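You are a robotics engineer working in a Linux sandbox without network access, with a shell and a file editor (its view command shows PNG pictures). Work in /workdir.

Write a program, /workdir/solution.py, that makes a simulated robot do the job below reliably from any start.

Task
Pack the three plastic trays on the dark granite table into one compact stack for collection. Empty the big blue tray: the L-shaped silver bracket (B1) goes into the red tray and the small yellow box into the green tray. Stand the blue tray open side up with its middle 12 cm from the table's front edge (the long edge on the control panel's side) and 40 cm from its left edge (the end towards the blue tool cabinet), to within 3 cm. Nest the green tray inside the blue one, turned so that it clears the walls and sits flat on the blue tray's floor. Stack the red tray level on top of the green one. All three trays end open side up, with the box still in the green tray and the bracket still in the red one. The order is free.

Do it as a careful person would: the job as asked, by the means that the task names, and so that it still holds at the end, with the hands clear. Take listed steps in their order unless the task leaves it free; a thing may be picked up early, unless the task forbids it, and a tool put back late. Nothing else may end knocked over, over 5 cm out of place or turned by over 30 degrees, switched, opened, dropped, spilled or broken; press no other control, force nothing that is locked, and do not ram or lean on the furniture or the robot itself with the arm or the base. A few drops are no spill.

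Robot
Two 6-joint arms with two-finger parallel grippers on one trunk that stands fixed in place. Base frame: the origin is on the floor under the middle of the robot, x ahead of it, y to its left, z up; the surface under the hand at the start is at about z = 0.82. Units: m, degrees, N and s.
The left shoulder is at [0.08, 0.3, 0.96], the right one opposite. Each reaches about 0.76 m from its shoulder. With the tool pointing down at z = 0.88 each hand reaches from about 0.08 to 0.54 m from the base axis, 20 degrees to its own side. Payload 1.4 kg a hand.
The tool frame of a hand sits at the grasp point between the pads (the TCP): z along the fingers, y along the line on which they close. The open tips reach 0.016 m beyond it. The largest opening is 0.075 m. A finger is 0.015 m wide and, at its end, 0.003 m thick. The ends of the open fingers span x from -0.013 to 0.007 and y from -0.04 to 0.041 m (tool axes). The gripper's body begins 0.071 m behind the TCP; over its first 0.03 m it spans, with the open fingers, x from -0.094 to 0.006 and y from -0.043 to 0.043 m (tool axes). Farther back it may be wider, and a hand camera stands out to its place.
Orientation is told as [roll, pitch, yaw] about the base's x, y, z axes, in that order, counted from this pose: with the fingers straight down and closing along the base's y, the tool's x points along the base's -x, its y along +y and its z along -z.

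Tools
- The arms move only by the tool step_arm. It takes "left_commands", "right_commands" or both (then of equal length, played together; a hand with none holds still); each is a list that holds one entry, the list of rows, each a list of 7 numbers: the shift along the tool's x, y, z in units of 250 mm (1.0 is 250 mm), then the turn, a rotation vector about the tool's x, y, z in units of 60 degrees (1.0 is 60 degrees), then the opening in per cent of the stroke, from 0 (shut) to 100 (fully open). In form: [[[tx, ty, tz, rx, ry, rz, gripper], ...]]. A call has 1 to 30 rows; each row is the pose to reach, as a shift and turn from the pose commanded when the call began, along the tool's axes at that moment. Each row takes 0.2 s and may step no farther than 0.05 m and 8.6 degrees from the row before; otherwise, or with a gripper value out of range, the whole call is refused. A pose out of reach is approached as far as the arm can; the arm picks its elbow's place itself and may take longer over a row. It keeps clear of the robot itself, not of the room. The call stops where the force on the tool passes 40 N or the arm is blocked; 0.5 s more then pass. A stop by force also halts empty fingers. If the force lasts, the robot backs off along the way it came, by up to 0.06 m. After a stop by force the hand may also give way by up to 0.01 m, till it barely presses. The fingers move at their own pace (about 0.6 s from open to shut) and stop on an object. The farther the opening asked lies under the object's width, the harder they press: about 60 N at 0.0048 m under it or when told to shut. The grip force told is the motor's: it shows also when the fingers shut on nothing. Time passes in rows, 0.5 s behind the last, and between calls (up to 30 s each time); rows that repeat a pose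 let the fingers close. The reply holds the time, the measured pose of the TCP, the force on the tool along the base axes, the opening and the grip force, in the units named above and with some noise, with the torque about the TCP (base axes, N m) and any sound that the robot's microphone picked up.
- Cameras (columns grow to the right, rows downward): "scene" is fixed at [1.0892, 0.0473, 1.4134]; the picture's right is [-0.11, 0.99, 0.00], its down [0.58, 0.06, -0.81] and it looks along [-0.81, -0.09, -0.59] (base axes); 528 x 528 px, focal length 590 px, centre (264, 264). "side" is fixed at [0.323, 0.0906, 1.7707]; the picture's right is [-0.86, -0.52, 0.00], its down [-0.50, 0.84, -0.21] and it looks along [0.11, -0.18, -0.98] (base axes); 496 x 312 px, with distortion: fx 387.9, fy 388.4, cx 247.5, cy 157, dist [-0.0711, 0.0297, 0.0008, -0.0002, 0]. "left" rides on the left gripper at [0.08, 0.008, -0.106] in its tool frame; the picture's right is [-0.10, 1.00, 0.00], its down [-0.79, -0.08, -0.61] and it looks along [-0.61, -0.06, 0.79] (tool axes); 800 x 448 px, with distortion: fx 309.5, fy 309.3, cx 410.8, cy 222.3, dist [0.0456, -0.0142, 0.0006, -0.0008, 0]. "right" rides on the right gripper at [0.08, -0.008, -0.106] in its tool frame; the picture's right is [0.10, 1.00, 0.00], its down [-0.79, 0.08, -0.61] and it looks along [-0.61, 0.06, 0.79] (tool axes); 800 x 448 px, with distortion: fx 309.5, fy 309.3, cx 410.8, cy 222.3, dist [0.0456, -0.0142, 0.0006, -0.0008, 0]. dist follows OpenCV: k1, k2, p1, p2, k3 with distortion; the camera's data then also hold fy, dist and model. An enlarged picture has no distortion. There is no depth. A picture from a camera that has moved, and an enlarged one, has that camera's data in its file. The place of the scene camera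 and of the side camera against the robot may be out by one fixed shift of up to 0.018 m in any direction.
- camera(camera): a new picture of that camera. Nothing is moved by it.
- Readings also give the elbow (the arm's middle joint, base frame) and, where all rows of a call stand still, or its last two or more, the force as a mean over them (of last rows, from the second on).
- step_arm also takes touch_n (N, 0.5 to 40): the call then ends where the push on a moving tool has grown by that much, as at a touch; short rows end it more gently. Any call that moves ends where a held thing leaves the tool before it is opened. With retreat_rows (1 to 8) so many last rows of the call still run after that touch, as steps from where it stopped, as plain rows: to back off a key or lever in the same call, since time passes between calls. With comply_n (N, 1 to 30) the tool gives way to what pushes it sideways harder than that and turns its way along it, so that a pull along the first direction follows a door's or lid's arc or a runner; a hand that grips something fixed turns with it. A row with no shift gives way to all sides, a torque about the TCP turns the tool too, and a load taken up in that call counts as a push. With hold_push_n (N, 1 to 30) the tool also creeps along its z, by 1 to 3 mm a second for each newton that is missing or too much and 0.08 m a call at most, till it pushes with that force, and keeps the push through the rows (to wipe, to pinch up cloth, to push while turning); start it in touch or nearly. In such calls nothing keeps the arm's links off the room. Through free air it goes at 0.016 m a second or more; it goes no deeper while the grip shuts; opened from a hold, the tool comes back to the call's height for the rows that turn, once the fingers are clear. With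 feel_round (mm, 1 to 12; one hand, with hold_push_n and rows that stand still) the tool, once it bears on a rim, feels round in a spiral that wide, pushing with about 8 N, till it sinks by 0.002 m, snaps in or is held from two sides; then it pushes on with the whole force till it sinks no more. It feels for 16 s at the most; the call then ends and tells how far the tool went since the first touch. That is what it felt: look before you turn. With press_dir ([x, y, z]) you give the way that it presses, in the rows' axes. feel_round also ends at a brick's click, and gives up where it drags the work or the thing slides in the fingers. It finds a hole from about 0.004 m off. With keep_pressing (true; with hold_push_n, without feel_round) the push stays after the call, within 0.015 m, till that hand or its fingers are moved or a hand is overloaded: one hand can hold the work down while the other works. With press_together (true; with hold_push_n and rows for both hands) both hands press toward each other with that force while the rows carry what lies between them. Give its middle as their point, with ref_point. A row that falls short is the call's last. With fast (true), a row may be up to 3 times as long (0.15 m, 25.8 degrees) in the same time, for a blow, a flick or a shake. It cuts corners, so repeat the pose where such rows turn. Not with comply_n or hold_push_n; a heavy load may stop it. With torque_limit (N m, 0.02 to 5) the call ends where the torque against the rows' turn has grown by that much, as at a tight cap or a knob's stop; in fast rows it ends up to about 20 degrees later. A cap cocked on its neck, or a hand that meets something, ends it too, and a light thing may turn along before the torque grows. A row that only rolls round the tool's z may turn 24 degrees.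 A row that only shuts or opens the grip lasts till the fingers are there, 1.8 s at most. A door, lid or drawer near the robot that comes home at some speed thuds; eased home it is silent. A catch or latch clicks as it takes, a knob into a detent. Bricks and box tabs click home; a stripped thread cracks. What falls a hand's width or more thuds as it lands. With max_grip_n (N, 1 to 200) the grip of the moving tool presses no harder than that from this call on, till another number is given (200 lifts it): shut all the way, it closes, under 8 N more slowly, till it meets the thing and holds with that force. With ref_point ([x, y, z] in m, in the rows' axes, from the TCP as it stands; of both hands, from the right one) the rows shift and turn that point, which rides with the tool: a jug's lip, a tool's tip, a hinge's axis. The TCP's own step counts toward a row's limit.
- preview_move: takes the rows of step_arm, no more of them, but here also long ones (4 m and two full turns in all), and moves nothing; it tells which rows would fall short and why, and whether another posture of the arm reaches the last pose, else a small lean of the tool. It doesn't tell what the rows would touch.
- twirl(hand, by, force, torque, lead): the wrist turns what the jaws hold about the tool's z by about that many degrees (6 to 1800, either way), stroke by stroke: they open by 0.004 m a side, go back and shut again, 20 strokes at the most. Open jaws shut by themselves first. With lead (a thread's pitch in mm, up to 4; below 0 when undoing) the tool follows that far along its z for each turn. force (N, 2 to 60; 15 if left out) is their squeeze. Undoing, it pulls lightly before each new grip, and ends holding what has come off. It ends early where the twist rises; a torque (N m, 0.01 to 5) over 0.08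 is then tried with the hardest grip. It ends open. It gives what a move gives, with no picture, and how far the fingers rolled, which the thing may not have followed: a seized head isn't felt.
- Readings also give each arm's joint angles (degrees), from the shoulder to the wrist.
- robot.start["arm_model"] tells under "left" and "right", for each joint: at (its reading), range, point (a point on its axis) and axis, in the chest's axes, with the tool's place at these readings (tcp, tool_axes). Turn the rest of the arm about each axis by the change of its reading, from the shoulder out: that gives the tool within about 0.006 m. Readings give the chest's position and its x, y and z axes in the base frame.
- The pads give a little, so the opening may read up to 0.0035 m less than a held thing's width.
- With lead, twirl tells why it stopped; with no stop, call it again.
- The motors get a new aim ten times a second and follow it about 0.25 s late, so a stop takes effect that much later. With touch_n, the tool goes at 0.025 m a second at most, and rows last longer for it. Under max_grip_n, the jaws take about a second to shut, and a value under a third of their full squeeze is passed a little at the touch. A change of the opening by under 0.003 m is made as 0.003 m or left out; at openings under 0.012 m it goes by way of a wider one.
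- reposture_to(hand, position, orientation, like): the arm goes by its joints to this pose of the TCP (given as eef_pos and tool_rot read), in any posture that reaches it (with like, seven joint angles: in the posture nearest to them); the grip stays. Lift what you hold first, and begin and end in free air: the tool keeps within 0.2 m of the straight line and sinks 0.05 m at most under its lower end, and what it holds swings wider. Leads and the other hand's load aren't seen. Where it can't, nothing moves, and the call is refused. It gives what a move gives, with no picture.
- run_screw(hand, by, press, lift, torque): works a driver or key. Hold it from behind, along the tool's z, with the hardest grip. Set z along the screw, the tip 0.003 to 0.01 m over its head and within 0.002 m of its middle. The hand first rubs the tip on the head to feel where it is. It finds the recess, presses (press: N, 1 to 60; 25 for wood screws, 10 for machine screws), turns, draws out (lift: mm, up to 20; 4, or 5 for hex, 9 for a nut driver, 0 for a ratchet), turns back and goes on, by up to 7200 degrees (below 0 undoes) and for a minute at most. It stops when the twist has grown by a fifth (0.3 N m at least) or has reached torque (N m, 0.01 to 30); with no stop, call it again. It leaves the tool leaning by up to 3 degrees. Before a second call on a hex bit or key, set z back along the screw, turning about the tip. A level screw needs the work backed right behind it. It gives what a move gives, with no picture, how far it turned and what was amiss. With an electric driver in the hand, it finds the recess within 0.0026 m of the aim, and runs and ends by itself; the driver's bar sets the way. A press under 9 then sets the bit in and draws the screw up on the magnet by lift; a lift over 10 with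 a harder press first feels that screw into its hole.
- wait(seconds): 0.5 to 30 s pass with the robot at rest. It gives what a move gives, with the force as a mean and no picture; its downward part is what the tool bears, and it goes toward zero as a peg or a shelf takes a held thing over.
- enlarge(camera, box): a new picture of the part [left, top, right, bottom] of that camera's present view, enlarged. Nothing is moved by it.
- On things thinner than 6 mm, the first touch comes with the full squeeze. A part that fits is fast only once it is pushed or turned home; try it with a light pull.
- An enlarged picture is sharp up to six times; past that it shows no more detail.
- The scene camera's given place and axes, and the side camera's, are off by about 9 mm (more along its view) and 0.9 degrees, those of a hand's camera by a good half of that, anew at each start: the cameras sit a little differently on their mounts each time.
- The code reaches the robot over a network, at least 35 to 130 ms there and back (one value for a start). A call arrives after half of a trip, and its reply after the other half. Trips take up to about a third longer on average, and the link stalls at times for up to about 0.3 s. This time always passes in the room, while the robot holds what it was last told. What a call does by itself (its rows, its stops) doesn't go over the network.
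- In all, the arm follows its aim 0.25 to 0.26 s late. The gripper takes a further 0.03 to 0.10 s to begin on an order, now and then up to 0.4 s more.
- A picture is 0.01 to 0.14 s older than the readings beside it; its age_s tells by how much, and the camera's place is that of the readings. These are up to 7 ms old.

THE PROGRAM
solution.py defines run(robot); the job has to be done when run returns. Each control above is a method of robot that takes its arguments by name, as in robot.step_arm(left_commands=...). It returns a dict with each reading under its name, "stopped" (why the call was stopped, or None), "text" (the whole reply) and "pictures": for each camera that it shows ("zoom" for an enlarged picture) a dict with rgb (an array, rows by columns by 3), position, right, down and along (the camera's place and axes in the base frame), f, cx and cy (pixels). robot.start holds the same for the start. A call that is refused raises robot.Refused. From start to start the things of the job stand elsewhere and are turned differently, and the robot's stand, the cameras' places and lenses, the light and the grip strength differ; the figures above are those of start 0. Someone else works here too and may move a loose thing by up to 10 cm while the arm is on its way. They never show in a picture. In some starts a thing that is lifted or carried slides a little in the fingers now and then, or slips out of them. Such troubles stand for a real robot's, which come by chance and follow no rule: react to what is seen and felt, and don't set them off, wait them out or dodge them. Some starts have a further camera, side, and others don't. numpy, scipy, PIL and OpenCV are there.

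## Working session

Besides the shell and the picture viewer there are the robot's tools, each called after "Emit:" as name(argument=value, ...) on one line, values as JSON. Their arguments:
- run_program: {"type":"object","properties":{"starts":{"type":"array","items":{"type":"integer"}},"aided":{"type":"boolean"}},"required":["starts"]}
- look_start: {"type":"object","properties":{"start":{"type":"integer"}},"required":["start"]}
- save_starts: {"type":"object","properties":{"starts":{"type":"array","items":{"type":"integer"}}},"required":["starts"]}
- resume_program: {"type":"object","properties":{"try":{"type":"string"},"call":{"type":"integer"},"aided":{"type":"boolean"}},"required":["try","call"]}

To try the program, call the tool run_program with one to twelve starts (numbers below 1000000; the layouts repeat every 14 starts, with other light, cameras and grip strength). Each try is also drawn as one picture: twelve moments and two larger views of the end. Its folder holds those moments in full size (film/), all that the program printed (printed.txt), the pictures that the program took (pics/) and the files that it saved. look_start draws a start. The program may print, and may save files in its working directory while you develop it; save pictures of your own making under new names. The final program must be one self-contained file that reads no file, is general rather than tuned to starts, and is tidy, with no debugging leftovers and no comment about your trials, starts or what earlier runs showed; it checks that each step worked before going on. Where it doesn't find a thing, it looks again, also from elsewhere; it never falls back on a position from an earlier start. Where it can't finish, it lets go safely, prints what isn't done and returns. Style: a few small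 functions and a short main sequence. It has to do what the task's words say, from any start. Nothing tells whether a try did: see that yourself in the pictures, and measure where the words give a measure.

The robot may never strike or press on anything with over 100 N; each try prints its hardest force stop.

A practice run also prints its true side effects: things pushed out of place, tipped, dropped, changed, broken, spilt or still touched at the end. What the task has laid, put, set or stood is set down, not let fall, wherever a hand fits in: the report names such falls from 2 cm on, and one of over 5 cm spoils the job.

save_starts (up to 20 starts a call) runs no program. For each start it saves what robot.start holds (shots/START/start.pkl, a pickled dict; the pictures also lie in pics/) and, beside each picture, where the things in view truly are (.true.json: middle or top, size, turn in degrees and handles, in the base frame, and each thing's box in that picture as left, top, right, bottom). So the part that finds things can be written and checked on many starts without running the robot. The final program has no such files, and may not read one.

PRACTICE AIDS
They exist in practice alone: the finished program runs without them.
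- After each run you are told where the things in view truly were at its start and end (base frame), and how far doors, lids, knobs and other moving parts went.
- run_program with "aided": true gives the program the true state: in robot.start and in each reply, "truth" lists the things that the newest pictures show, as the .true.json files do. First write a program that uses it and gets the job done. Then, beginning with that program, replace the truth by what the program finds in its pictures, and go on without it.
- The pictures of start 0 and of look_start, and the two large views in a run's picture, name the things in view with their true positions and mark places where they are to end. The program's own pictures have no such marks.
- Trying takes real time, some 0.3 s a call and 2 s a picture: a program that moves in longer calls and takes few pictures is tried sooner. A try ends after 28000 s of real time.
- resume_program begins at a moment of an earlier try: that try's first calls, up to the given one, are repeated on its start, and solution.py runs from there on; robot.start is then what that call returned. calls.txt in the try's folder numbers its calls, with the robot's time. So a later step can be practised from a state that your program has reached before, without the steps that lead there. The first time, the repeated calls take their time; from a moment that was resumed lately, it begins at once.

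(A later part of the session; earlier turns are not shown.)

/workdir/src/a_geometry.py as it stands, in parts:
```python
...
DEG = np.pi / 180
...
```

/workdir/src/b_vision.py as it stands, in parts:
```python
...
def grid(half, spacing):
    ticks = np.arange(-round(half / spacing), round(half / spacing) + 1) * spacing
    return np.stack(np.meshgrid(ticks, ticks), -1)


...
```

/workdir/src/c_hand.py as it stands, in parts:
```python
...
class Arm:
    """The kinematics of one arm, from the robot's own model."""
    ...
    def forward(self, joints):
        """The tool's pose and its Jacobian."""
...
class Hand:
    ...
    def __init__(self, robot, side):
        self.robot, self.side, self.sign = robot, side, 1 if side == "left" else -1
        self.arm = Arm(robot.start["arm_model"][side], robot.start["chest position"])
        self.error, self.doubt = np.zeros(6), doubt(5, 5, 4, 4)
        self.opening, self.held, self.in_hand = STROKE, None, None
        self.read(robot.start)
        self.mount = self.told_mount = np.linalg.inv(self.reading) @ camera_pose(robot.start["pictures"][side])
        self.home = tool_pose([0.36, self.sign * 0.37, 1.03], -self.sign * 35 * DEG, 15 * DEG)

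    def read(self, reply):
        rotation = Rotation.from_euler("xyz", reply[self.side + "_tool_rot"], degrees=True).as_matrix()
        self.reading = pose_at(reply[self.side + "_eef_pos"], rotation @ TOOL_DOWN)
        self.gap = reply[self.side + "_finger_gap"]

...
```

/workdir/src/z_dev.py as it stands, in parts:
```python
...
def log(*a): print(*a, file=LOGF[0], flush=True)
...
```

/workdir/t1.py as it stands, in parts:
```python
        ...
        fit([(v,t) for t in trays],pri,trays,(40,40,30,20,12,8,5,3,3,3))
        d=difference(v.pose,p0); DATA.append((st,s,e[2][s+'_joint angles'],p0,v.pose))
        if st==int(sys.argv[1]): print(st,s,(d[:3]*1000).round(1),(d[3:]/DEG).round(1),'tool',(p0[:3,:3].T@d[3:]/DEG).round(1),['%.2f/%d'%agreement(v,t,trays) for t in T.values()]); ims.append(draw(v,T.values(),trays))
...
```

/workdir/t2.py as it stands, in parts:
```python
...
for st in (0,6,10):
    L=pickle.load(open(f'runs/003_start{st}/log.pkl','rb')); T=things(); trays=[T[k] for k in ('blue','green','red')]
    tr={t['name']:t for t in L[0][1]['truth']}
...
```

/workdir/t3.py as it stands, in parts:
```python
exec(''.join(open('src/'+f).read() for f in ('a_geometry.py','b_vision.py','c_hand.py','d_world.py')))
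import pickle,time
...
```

```bash
cd /workdir; cat > show.py <<'EOF'
import sys,re
d,a,b=sys.argv[1],int(sys.argv[2]),int(sys.argv[3]); keys=sys.argv[4].split(',') if len(sys.argv)>4 else ['blu','gre','red','yel','bra']
n=0; out=[]
for l in open(f'runs/{d}/dev.txt'):
    l=l.rstrip()
    m=re.match(r'\s+#(\d+)|SEE v(\d+)',l)
    if m: n=int(m.group(1) or m.group(2))
    if not a<=n<=b: continue
    if l.startswith('SEE'):
        parts=l.split(' ',3)[3].split(' | '); out.append('SEE %d '%n+' | '.join(p for p in parts if p[:3] in keys))
    elif l.startswith('  hand') and out: out[-1]+=' H'+l.split('err')[1].replace('held seen ','').replace(' in hand','')
    elif l.startswith('   #'):
        l=re.sub(r' (left|right) rows (\d+) len',lambda m:m.group(1)[0].upper(),l.strip()); l=re.sub(r' rot \([^)]*\)','',l); l=re.sub(r' t \d+ ?','',l); out.append(' '+l.replace(' -> ','').replace(' gap ',' ')[:230])
    else: out.append(l)
print('\n'.join(out))
EOF
python3 show.py 005_start0 76 200 blu,red,bra
```

```text
 #76L 208 g0(504,241,888) F (4,-0,-1) 21.7
 #77L 3 g0(504,243,888) F (1,-1,-2) 21.7
SEE 78 blu* (523,-11,0) 90 t0 e(5,-6,0)0 T0 | red* (464,234,0) -99 t0 e(-22,5,0)90 T0 | bra (496,222,48) -99 t1 e(4,-2,-4)0 T1 H (-3,2,9) (-4,1,2) False (-13,18,15)
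 #79L 39 g0(478,220,883) F (-5,0,-2) 21.7
 #80L 8 g0(477,217,876) F (-4,0,-1) 21.7
SEE 81 blu* (512,-9,0) 88 t0 e(-6,-4,0)-2 T0 | red* (488,226,0) -11 t0 e(2,-3,0)-2 T0 | bra (458,228,47) 171 t1 e(2,-2,5)-1 T3 H (-2,2,4) (-1,2,2) False (-13,18,15)
 #82L 32 g0(502,234,873) F (4,0,-1) 21.7
 #83L 9 g0(504,234,881) F (4,-0,-1) 21.7
SEE 84 blu* (512,-10,0) 88 t0 e(-6,-5,0)-2 T0 | red* (452,238,0) -101 t0 e(-34,9,0)88 T0 | bra (491,218,46) -101 t1 e(-0,1,-0)0 T3 H (-4,4,9) (-3,1,1) False (-13,18,15)
 #85L 41 g0(469,217,884) F (-4,0,-1) 21.7
 #86L 9 g0(464,219,875) F (-6,-1,-1) 21.7
SEE 87 blu* (508,-18,0) 86 t0 e(-10,-13,0)-4 T0 | red* (487,228,0) -13 t0 e(1,-1,0)-4 T0 | bra (444,233,47) 169 t0 e(-0,2,5)-3 T2 H (-3,3,4) (-1,1,1) False (-13,18,15)
 #88L 43 g0(502,236,872) F (4,1,-1) 21.7
 #89L 9 g0(505,235,880) F (3,1,-0) 21.7
SEE 90 blu* (508,-16,0) 87 t0 e(-10,-11,0)-3 T0 | red* (454,234,0) -102 t0 e(-32,5,0)87 T0 | bra (492,220,46) -102 t0 e(-1,2,-0)-2 T3 H (-3,-1,10) (-3,1,-1) False (-13,18,15)
 #91L 42 g0(468,219,884) F (-6,-0,-1) 21.7
 #92L 9 g0(466,219,875) F (0,-1,0) 21.7
SEE 93 blu* (503,-22,0) 85 t0 e(-15,-17,0)-5 T0 | red* (488,223,0) -14 t0 e(2,-6,0)-5 T0 | bra (448,229,47) 167 t0 e(2,-3,6)-5 T2 H (-3,-1,4) (-1,1,-1) False (-13,18,15)
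 #94L 41 g0(503,235,873) F (4,0,-1) 21.7
 #95L 9 g0(505,233,879) F (4,-1,-2) 21.7
SEE 96 blu* (502,-20,0) 85 t0 e(-16,-15,0)-5 T0 | red* (450,233,0) -104 t0 e(-36,4,0)85 T0 | bra (491,215,44) -104 t1 e(-1,-1,-0)-4 T3 H (-2,-4,9) (-3,1,-2) False (-13,18,15)
 #97L 45 g0(464,220,885) F (-3,0,-1) 21.7
 #98L 10 g0(460,221,875) F (-5,-0,-2) 21.7
SEE 99 blu* (506,-41,0) 88 t0 e(-12,-36,0)-2 T0 | red* (490,220,0) -99 t0 e(4,-9,0)90 T0 | bra (443,228,46) 166 t0 e(3,-5,6)-6 T2 H (-2,-5,1) (-4,3,-2) False (-13,18,15)
 #100L 9 g0(459,222,880) F (-2,0,-2) 21.7
 #101L 5 g0(462,222,884) F (-0,-1,-1) 21.7
SEE 102 blu* (507,-37,0) 86 t0 e(-11,-32,0)-4 T0 | red* (486,212,0) -13 t0 e(-0,-17,0)-4 T0 | bra (444,228,47) 166 t2 e(2,-6,-2)-6 T2 H (-4,-12,4) (-1,1,0) False (-13,18,15)
 #103L 198 g0(565,55,888) F (-3,3,-1) 21.7
 #104L 7 g0(565,52,884) F (-2,2,1) 21.7
 #105L 4 g0(566,51,882) F (-2,0,0) 21.7
SEE 106 blu* (508,-7,0) 88 t0 e(-10,-2,0)-2 T0 | red (486,212,0) -13 t0 e(-0,-17,0)-4 T0 | bra (555,20,48) -89 t0 e(-4,-13,3)-2 T3 H (-4,-12,8) (0,1,0) False (-13,18,15)
 #107L 51 g0(568,50,842) F (0,-2,5) 21.7
 #108L 11 g0(569,50,841) F (-1,-0,8) 21.7
SEE 109 blu* (511,-10,0) 87 t0 e(-8,-4,0)-3 T0 | red (486,212,0) -13 t0 e(-0,-17,0)-4 T0 | bra (558,18,10) -89 t1 e(-3,-12,5)-2 T4 H (-9,-7,2) (-3,1,1) False (-13,18,15)
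 #110L 0 g47(573,46,841) F (-3,1,5) 35.3
 #111L 46 g47(565,52,855) F (-2,1,-2) 35.3
 #112L 34 g47(572,48,882) F (1,-0,-1) 35.3
 #113L 53 g47(536,46,922) F (6,-3,1) 35.3
SEE 114 blu* (512,-9,0) 87 t0 e(-11,-7,0)-2 T0 | red* (489,228,0) -11 t0 e(3,-1,0)-2 T0 | bra* (555,23,4) -89 t0 e(-9,-9,0)-1 T0 H (-10,-8,2) (-3,1,0)
 #115L 386 g100(367,377,1028) F (0,-1,-2) 74.9
SEE 116 blu* (524,-3,0) 89 t0 e(1,-1,0)0 T0 | red* (489,228,0) -9 t0 e(3,-1,0)0 T0 | bra* (568,31,4) -87 t0 e(4,-1,0)1 T0
SEE 117 blu* (527,-2,0) 89 t0 e(4,-0,0)0 T0 | red (489,228,0) -9 t0 e(3,-1,0)0 T0 | bra* (570,32,4) -87 t0 e(6,0,0)1 T0
PLAN bracket -> red tray left grip (-12,11,19) pitch 35 heading 3 -> -9 cost 17.6 0.3s
 #118L 383 g47(546,60,925) F (-6,4,-1) 35.0
SEE 119 blu* (523,-5,0) 89 t0 e(-0,-3,0)-0 T0 | red* (488,228,0) -9 t0 e(2,-1,0)-0 T0 | bra* (564,28,4) -87 t0 e(-0,-4,0)1 T0 H (-1,-3,1) (-4,0,3)
 #120L 56 g47(567,49,875) F (-7,3,-0) 35.0
SEE 121 blu* (523,-4,0) 89 t0 e(0,-2,0)0 T0 | red (488,228,0) -9 t0 e(2,-1,0)-0 T0 | bra* (564,30,4) -87 t0 e(0,-2,0)1 T0 H (-2,-4,-0) (-4,0,2)
 #122L 5 g47(571,52,876) F (-5,2,-0) 35.0
SEE 123 blu* (523,-4,0) 89 t0 e(0,-2,0)0 T0 | red (488,228,0) -9 t0 e(2,-1,0)-0 T0 | bra* (564,30,4) -87 t0 e(0,-2,0)1 T0 H (-2,-4,0) (-4,0,2)
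 #124L 32 g47(577,49,857) F (2,-2,3) 35.0
 #125L 16 g47(578,48,855) F (-6,3,4) 35.0
 #126L 16 g47(578,48,855) F (-4,2,6) 35.0
SEE 127 blu* (524,-5,0) 89 t0 e(-3,-2,0)1 T0 | red (488,228,0) -9 t0 e(2,-1,0)-0 T0 | bra (566,29,4) -88 t0 e(-3,-1,0)2 T0 H (-4,-3,1) (-4,-0,3)
 #128L 13 g47(572,52,840) F (-3,2,6) 35.0
 #129L 2 g47(573,52,841) F (-6,3,5) 35.0
SEE 130 blu* (525,-5,0) 89 t0 e(-2,-2,0)1 T0 | red (488,228,0) -9 t0 e(2,-1,0)-0 T0 | bra (566,29,4) -88 t0 e(-4,-1,0)2 T0 H (-4,-2,1) (-4,-1,3)
 #131L 0 g0(573,50,840) F (-1,0,6) 21.7
 #132L 43 g0(554,61,847) F (-8,4,-1) 21.7
 #133L 43 g0(570,51,868) F (4,-2,-2) 21.7
 #134L 16 g0(574,49,884) F (5,-3,-2) 21.7
SEE 135 blu* (525,-4,0) 89 t0 e(-2,-5,0)-0 T0 | red (488,228,0) -9 t0 e(2,-1,0)-0 T0 | bra (566,28,47) -88 t1 e(-3,-2,2)1 T0 H (-5,-5,-1) (-4,0,3) False (-12,16,14)
 #136L 205 g0(508,240,889) F (5,-1,-4) 21.7
 #137L 6 g0(503,243,885) F (4,-2,-0) 21.7
SEE 138 blu* (526,-6,0) 89 t0 e(-1,-7,0)-0 T0 | red* (456,231,0) -99 t0 e(-30,2,0)90 T0 | bra (491,221,46) -100 t0 e(-3,-3,-3)1 T1 H (-7,-0,8) (-4,1,2) False (-12,16,14)
 #139L 40 g0(475,221,884) F (-6,1,-1) 21.7
 #140L 8 g0(472,220,876) F (-2,0,-0) 21.7
SEE 141 blu* (520,-17,0) 86 t0 e(-7,-18,0)-3 T0 | red* (483,223,0) -11 t0 e(-3,-6,0)-2 T0 | bra (450,227,46) 170 t0 e(-2,-4,5)-1 T2 H (-7,-1,4) (-1,1,2) False (-12,16,14)
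 #142L 31 g0(498,233,872) F (4,0,-2) 21.7
 #143L 9 g0(502,233,880) F (3,0,-1) 21.7
SEE 144 blu* (520,-15,0) 87 t0 e(-7,-16,0)-2 T0 | red* (450,228,0) -101 t0 e(-36,-1,0)88 T0 | bra (487,215,47) -101 t1 e(-6,-1,0)1 T3 H (-7,-5,9) (-3,1,1) False (-12,16,14)
 #145L 38 g0(469,219,883) F (-4,0,-1) 21.7
 #146L 8 g0(466,220,875) F (-4,-1,-1) 21.7
SEE 147 blu* (515,-21,0) 85 t0 e(-12,-22,0)-4 T0 | red* (484,220,0) -13 t0 e(-2,-9,0)-4 T0 | bra (443,224,46) 169 t0 e(-1,-6,6)-3 T2 H (-7,-5,4) (-1,1,1) False (-12,16,14)
 #148L 39 g0(501,235,873) F (4,0,-1) 21.7
 #149L 8 g0(503,234,880) F (3,1,-1) 21.7
SEE 150 blu* (515,-19,0) 85 t0 e(-12,-20,0)-4 T0 | red* (450,225,0) -102 t0 e(-36,-4,0)87 T0 | bra (488,213,46) -102 t0 e(-6,-4,0)-1 T3 H (-6,-9,9) (-3,1,-0) False (-12,16,14)
 #151L 40 g0(467,220,883) F (-5,-1,-1) 21.7
 #152L 9 g0(465,221,876) F (-5,-0,-2) 21.7
SEE 153 blu* (510,-26,0) 83 t0 e(-17,-27,0)-6 T0 | red* (485,215,0) -14 t0 e(-1,-14,0)-5 T0 | bra (443,220,47) 168 t0 e(-1,-10,6)-4 T1 H (-6,-9,4) (-1,1,-0) False (-12,16,14)
 #154L 39 g0(500,235,872) F (3,-0,-2) 21.7
 #155L 9 g0(501,233,878) F (4,0,-2) 21.7
 #156L 3 g0(504,232,882) F (4,0,-1) 21.7
SEE 157 blu* (510,-23,0) 84 t0 e(-17,-24,0)-5 T0 | red* (458,220,0) -104 t0 e(-28,-9,0)85 T0 | bra (490,206,48) -104 t1 e(-5,-9,-0)-3 T3 H (-5,-14,10) (-3,1,-2) False (-12,16,14)
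 #158L 34 g0(476,219,884) F (-2,0,0) 21.7
 #159L 10 g0(472,221,877) F (-4,-1,-0) 21.7
SEE 160 blu* (512,-41,0) 86 t0 e(-15,-42,0)-3 T0 | red* (489,213,0) -100 t0 e(3,-16,0)89 T0 | bra (451,215,49) 166 t1 e(0,-15,6)-5 T2 H (-5,-14,-1) (-4,1,-2) False (-12,16,14)
 #161L 9 g0(470,221,882) F (-6,-1,-2) 21.7
 #162L 4 g0(473,220,883) F (-4,-1,-2) 21.7
SEE 163 blu* (513,-37,0) 84 t0 e(-14,-38,0)-5 T0 | red* (484,205,0) -13 t0 e(-2,-24,0)-4 T0 | bra (452,215,44) 166 t1 e(0,-15,-4)-5 T2 H (-7,-20,4) (-1,1,0) False (-12,16,14)
 #164L 184 g0(575,70,886) F (-7,3,-1) 21.7
 #165L 0 g0(575,70,886) F (-6,3,-2) 21.7
 #166L 6 g0(574,68,881) F (-6,4,-1) 21.7
SEE 167 blu* (517,-11,0) 86 t0 e(-10,-12,0)-3 T0 | red (484,205,0) -13 t0 e(-2,-24,0)-4 T0 | bra (564,30,47) -88 t0 e(-8,-20,2)-2 T3 H (-7,-20,9) (-0,0,0) False (-12,16,14)
 #168L 51 g0(591,61,864) F (-4,2,6) 21.7
 #169L 38 g0(594,60,862) F (-3,1,13) 21.7
 #170L 37 g0(598,59,860) F (-5,3,14) 21.7
 #171L 38 g0(615,56,864) F (1,0,2) 21.7stopped in row 7 (left hand): the arm was blocked; the commanded pose is now the measured one ['stops so far: 1', 'stopped in row 7 (left hand): the arm was blocked; the commanded pose is now 
SEE 172 blu* (565,-36,0) 104 t0 e(20,-41,0)23 T0 | red (484,205,0) -13 t0 e(-2,-24,0)-4 T0 | bra (608,16,36) -87 t12 e(-7,-21,5)-2 T12 H (-7,-20,9) (-0,-0,0) False (-12,16,14)
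 #173L 41 g0(562,74,853) F (-2,2,-1) 21.7 ['stops so far: 1']
 #174L 21 g0(574,67,864) F (-0,1,-2) 21.7 ['stops so far: 1']
 #175L 5 g0(578,66,869) F (6,-3,-1) 21.7 ['stops so far: 1']
SEE 176 blu* (538,-11,0) 76 t0 e(-7,-16,0)-5 T0 | red (484,205,0) -13 t0 e(-2,-24,0)-4 T0 | bra (568,28,40) -88 t1 e(-7,-20,9)-2 T3 H (-7,-20,3) (-3,2,0) False (-12,16,14)
 #177L 33 g0(579,65,850) F (-1,0,1) 21.7 ['stops so far: 1']
 #178L 15 g0(578,66,842) F (3,-2,2) 21.7 ['stops so far: 1']
 #179L 7 g0(578,66,842) F (-5,3,3) 21.7 ['stops so far: 1']
SEE 180 blu* (538,-11,0) 76 t0 e(-7,-16,0)-5 T0 | red (484,205,0) -13 t0 e(-2,-24,0)-4 T0 | bra (567,28,7) -87 t1 e(-8,-21,2)-1 T2 H (-7,-20,2) (-3,1,0) False (-12,16,14)
 #181L 0 g47(578,66,841) F (-3,2,3) 34.6 ['stops so far: 1']
 #182L 47 g47(574,68,862) F (-5,4,-2) 34.6 ['stops so far: 1']
 #183L 27 g47(578,66,888) F (0,0,-2) 34.6 ['stops so far: 1']
 #184L 53 g47(542,63,928) F (6,-3,0) 34.6 ['stops so far: 1']
SEE 185 blu* (537,-12,0) 77 t0 e(-8,-18,0)-4 T0 | red (484,205,0) -13 t0 e(-2,-24,0)-4 T0 | bra* (570,29,4) -91 t0 e(-5,-21,0)-5 T0 H (-5,-19,0) (-4,0,-1)
 #186L 384 g100(362,388,1032) F (-2,-1,-2) 74.5 ['stops so far: 1']
SEE 187 blu* (548,5,0) 80 t0 e(3,-1,0)-1 T0 | red* (489,227,0) -8 t0 e(3,-2,0)1 T0 | bra* (580,48,4) -85 t0 e(5,-2,0)1 T0
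SEE 188 blu* (549,6,0) 81 t0 e(4,-0,0)-0 T0 | red (489,227,0) -8 t0 e(3,-2,0)1 T0 | bra* (580,49,4) -87 t0 e(5,-1,0)-1 T0
PLAN blue tray -> None right grip (-94,24,28) pitch 15 heading -9 -> -0 cost 11.5 0.0s
 #189R 335 g36(474,-77,928) F (-5,-5,-2) 27.0 ['stops so far: 1']
SEE 190 blu* (547,5,0) 81 t0 e(2,-1,0)-0 T0 | red (489,227,0) -8 t0 e(3,-2,0)1 T0 | bra* (576,49,4) -85 t0 e(1,-1,0)1 T0 H (0,-0,-1) (-3,-1,3)
 #191R 62 g36(505,-81,876) F (-6,-3,-1) 27.0 ['stops so far: 1']
 #192R 4 g36(511,-82,876) F (-5,-2,-1) 27.0 ['stops so far: 1']
 #193R 3 g36(507,-83,870) F (4,2,0) 27.0 ['stops so far: 1']
SEE 194 blu* (547,5,0) 81 t0 e(2,-1,0)-0 T0 | red (489,227,0) -8 t0 e(3,-2,0)1 T0 | bra* (577,49,4) -85 t0 e(2,-1,0)1 T0 H (-0,1,-0) (-3,-0,3)
 #195R 22 g36(508,-84,847) F (6,3,-0) 27.0 ['stops so far: 1']
SEE 196 blu* (548,6,0) 81 t0 e(3,-0,0)-0 T0 | red (489,227,0) -8 t0 e(3,-2,0)1 T0 | bra* (577,50,4) -87 t0 e(2,0,0)-1 T0 H (-1,1,0) (-3,-0,3)
 #197R 0 g0(508,-84,846) F (5,3,-0) 2.3 ['stops so far: 1']
 #198R 12 g0(502,-88,852) F (-5,-2,-3) 2.3 ['stops so far: 1']
 #199R 9 g0(508,-86,858) F (-4,-0,-3) 2.3 ['stops so far: 1']
SEE 200 blu (547,3,12) 81 t0 e(3,0,0)-0 T0 | red (489,227,0) -8 t0 e(3,-2,0)1 T0 | bra (576,48,16) -87 t0 e(2,1,1)-1 T0 H (-2,2,4) (-2,0,3) True (-93,20,20)
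Traceback (most recent call last):
  File "solution.py", line 1114, in run
    try: _run(Spy(robot))
         ~~~~^^^^^^^^^^^^
  File "solution.py", line 1044, in run
    move_thing(world, *steps[0])
    ~~~~~~~~~~^^^^^^^^^^^^^^^^^^
  File "solution.py", line 997, in move_thing
    if not carry(world, way) and not carry(world, way._replace(base=None, spot=origin)):
           ~~~~~^^^^^^^^^^^^
  File "solution.py", line 962, in carry
    hand.settle(tool, 0.003, 0.015)
    ~~~~~~~~~~~^^^^^^^^^^^^^^^^^^^^
  File "solution.py", line 576, in settle
    if not self.move(target, stride):
           ~~~~~~~~~^^^^^^^^^^^^^^^^
  File "solution.py", line 569, in move
    if not self.play([difference(pose, np.eye(4)) for pose in ahead]):
           ~~~~~~~~~^^^^^^^^^^^^^^^^^^^^^^^^^^^^^^^^^^^^^^^^^^^^^^^^^
  File "solution.py", line 553, in play
    reply = self.robot.step_arm(**{self.side + "_commands": [rows]}, **options)
  File "solution.py", line 1082, in call
    if s.n > BUDGET: raise RuntimeError('call budget')
                     ^^^^^^^^^^^^^^^^^^^^^^^^^^^^^^^^^
RuntimeError: call budget
```

```bash
cd /workdir; head -c 600 runs/005_start0/calls.txt; echo; cat > t4.py <<'EOF'
exec(''.join(open('src/'+f).read() for f in ('a_geometry.py','b_vision.py','c_hand.py')))
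import pickle,re,sys
np.set_printoptions(precision=1,suppress=True,linewidth=200,floatmode='fixed')
import matplotlib; matplotlib.use('Agg'); import matplotlib.pyplot as plt
fig,ax=plt.subplots(3,6,figsize=(18,8))
for r,st in enumerate((0,6,10)):
    L=pickle.load(open(f'runs/003_start{st}/log.pkl','rb')); S=L[0][1]
    lines=[l for l in open(f'runs/003_start{st}/printed.txt') if l.startswith(('left','right'))]
    moves=[e for e in L if e[0].startswith('move')]
    prev={}
    for l,e in zip(lines,moves):
        s=e[0][5:]; arm=Arm(S['arm_model'][s],S['chest position']); turning=np.any(S['arm_model'][s]['axis'],axis=1)
        q=np.radians(e[1][s+'_joint angles'])[turning]
        err=np.array([float(x) for x in re.search(r'err mm \[(.*?)\]',l).group(1).split()])/1000
        rot=np.radians([float(x) for x in re.search(r'deg \[(.*?)\]',l).group(1).split()])
        T,J=arm.forward(q); lag=-np.linalg.solve(J,np.r_[err,rot])/DEG
        dq=(q-prev.get(s,arm.rest))/DEG; prev[s]=q
        for j in range(6): ax[r,j].plot(np.arcsinh(dq[j]*5),lag[j],'r.' if s=='left' else 'b.'); ax[r,j].set_ylim(-2.5,2.5); ax[r,j].grid(True)
        if st==0 and s=='left' and 'hold' in l and 0: print(dq,lag)
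    print(st,'fk err',(T[:3,3]-e[1][s+'_eef_pos'])*1000)
plt.tight_layout(); plt.savefig('m.png',dpi=80)
EOF
python3 t4.py
```

```text
1 2.5 s step_arm
2 2.6 s camera
3 4.0 s step_arm
4 6.5 s step_arm
5 6.6 s camera
6 7.0 s camera
7 10.7 s step_arm
8 10.8 s camera
9 16.5 s step_arm
10 16.8 s camera
11 17.2 s enlarge
12 21.0 s step_arm
13 21.1 s camera
14 23.3 s step_arm
15 24.4 s step_arm
16 24.5 s camera
17 25.7 s step_arm
18 26.8 s step_arm
19 26.9 s camera
20 28.7 s step_arm
21 29.9 s step_arm
22 31.0 s step_arm
23 31.1 s camera
24 32.4 s step_arm
25 32.5 s camera
26 33.8 s step_arm
27 34.9 s step_arm
28 35.0 s camera
29 36.5 s step_arm
30 37.7 s step_arm
31 38.8 s step_arm
32 39.8 s step_arm
33 39.9 s camera
34 42.0 s steTraceback (most recent call last):
  File "/workdir/t4.py", line 4, in <module>
    import matplotlib; matplotlib.use('Agg'); import matplotlib.pyplot as plt
    ^^^^^^^^^^^^^^^^^
ModuleNotFoundError: No module named 'matplotlib'
```

```bash
cd /workdir; cat > t4.py <<'EOF'
exec(''.join(open('src/'+f).read() for f in ('a_geometry.py','b_vision.py','c_hand.py')))
import pickle,re,sys
np.set_printoptions(precision=2,suppress=True,linewidth=200,floatmode='fixed')
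im=np.full((780,1560,3),255,np.uint8)
for r,st in enumerate((0,6,10)):
    L=pickle.load(open(f'runs/003_start{st}/log.pkl','rb')); S=L[0][1]
    lines=[l for l in open(f'runs/003_start{st}/printed.txt') if l.startswith(('left','right'))]
    moves=[e for e in L if e[0].startswith('move')]
    prev={}
    for j in range(6):
        cv2.rectangle(im,(j*260,r*260),(j*260+259,r*260+259),(0,0,0)); cv2.line(im,(j*260+130,r*260),(j*260+130,r*260+260),(180,180,180))
        for k in (-2,-1,0,1,2): cv2.line(im,(j*260,r*260+130+k*50),(j*260+260,r*260+130+k*50),(180,180,180))
    for l,e in zip(lines,moves):
        s=e[0][5:]; arm=Arm(S['arm_model'][s],S['chest position']); turning=np.any(S['arm_model'][s]['axis'],axis=1)
        q=np.radians(e[1][s+'_joint angles'])[turning]
        err=np.array([float(x) for x in re.search(r'err mm \[(.*?)\]',l).group(1).split()])/1000
        rot=np.radians([float(x) for x in re.search(r'deg \[(.*?)\]',l).group(1).split()])
        T,J=arm.forward(q); lag=-np.linalg.solve(J,np.r_[err,rot])/DEG
        dq=(q-prev.get(s,arm.rest))/DEG; prev[s]=q
        for j in range(6): cv2.circle(im,(int(j*260+130+np.arcsinh(dq[j]*5)*18),int(r*260+130-np.clip(lag[j],-2.5,2.5)*50)),3,(0,0,255) if s=='left' else (255,0,0),-1)
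    print(st,'fk err',(T[:3,3]-e[1][s+'_eef_pos'])*1000, turning)
cv2.imwrite('m.png',im)
EOF
python3 t4.py
```

```text
0 fk err [-0.13  0.27 -0.36] [ True  True False  True  True  True  True]
6 fk err [-0.10  0.03 -0.06] [ True  True False  True  True  True  True]
10 fk err [-0.42 -0.13  0.26] [ True  True False  True  True  True  True]
```

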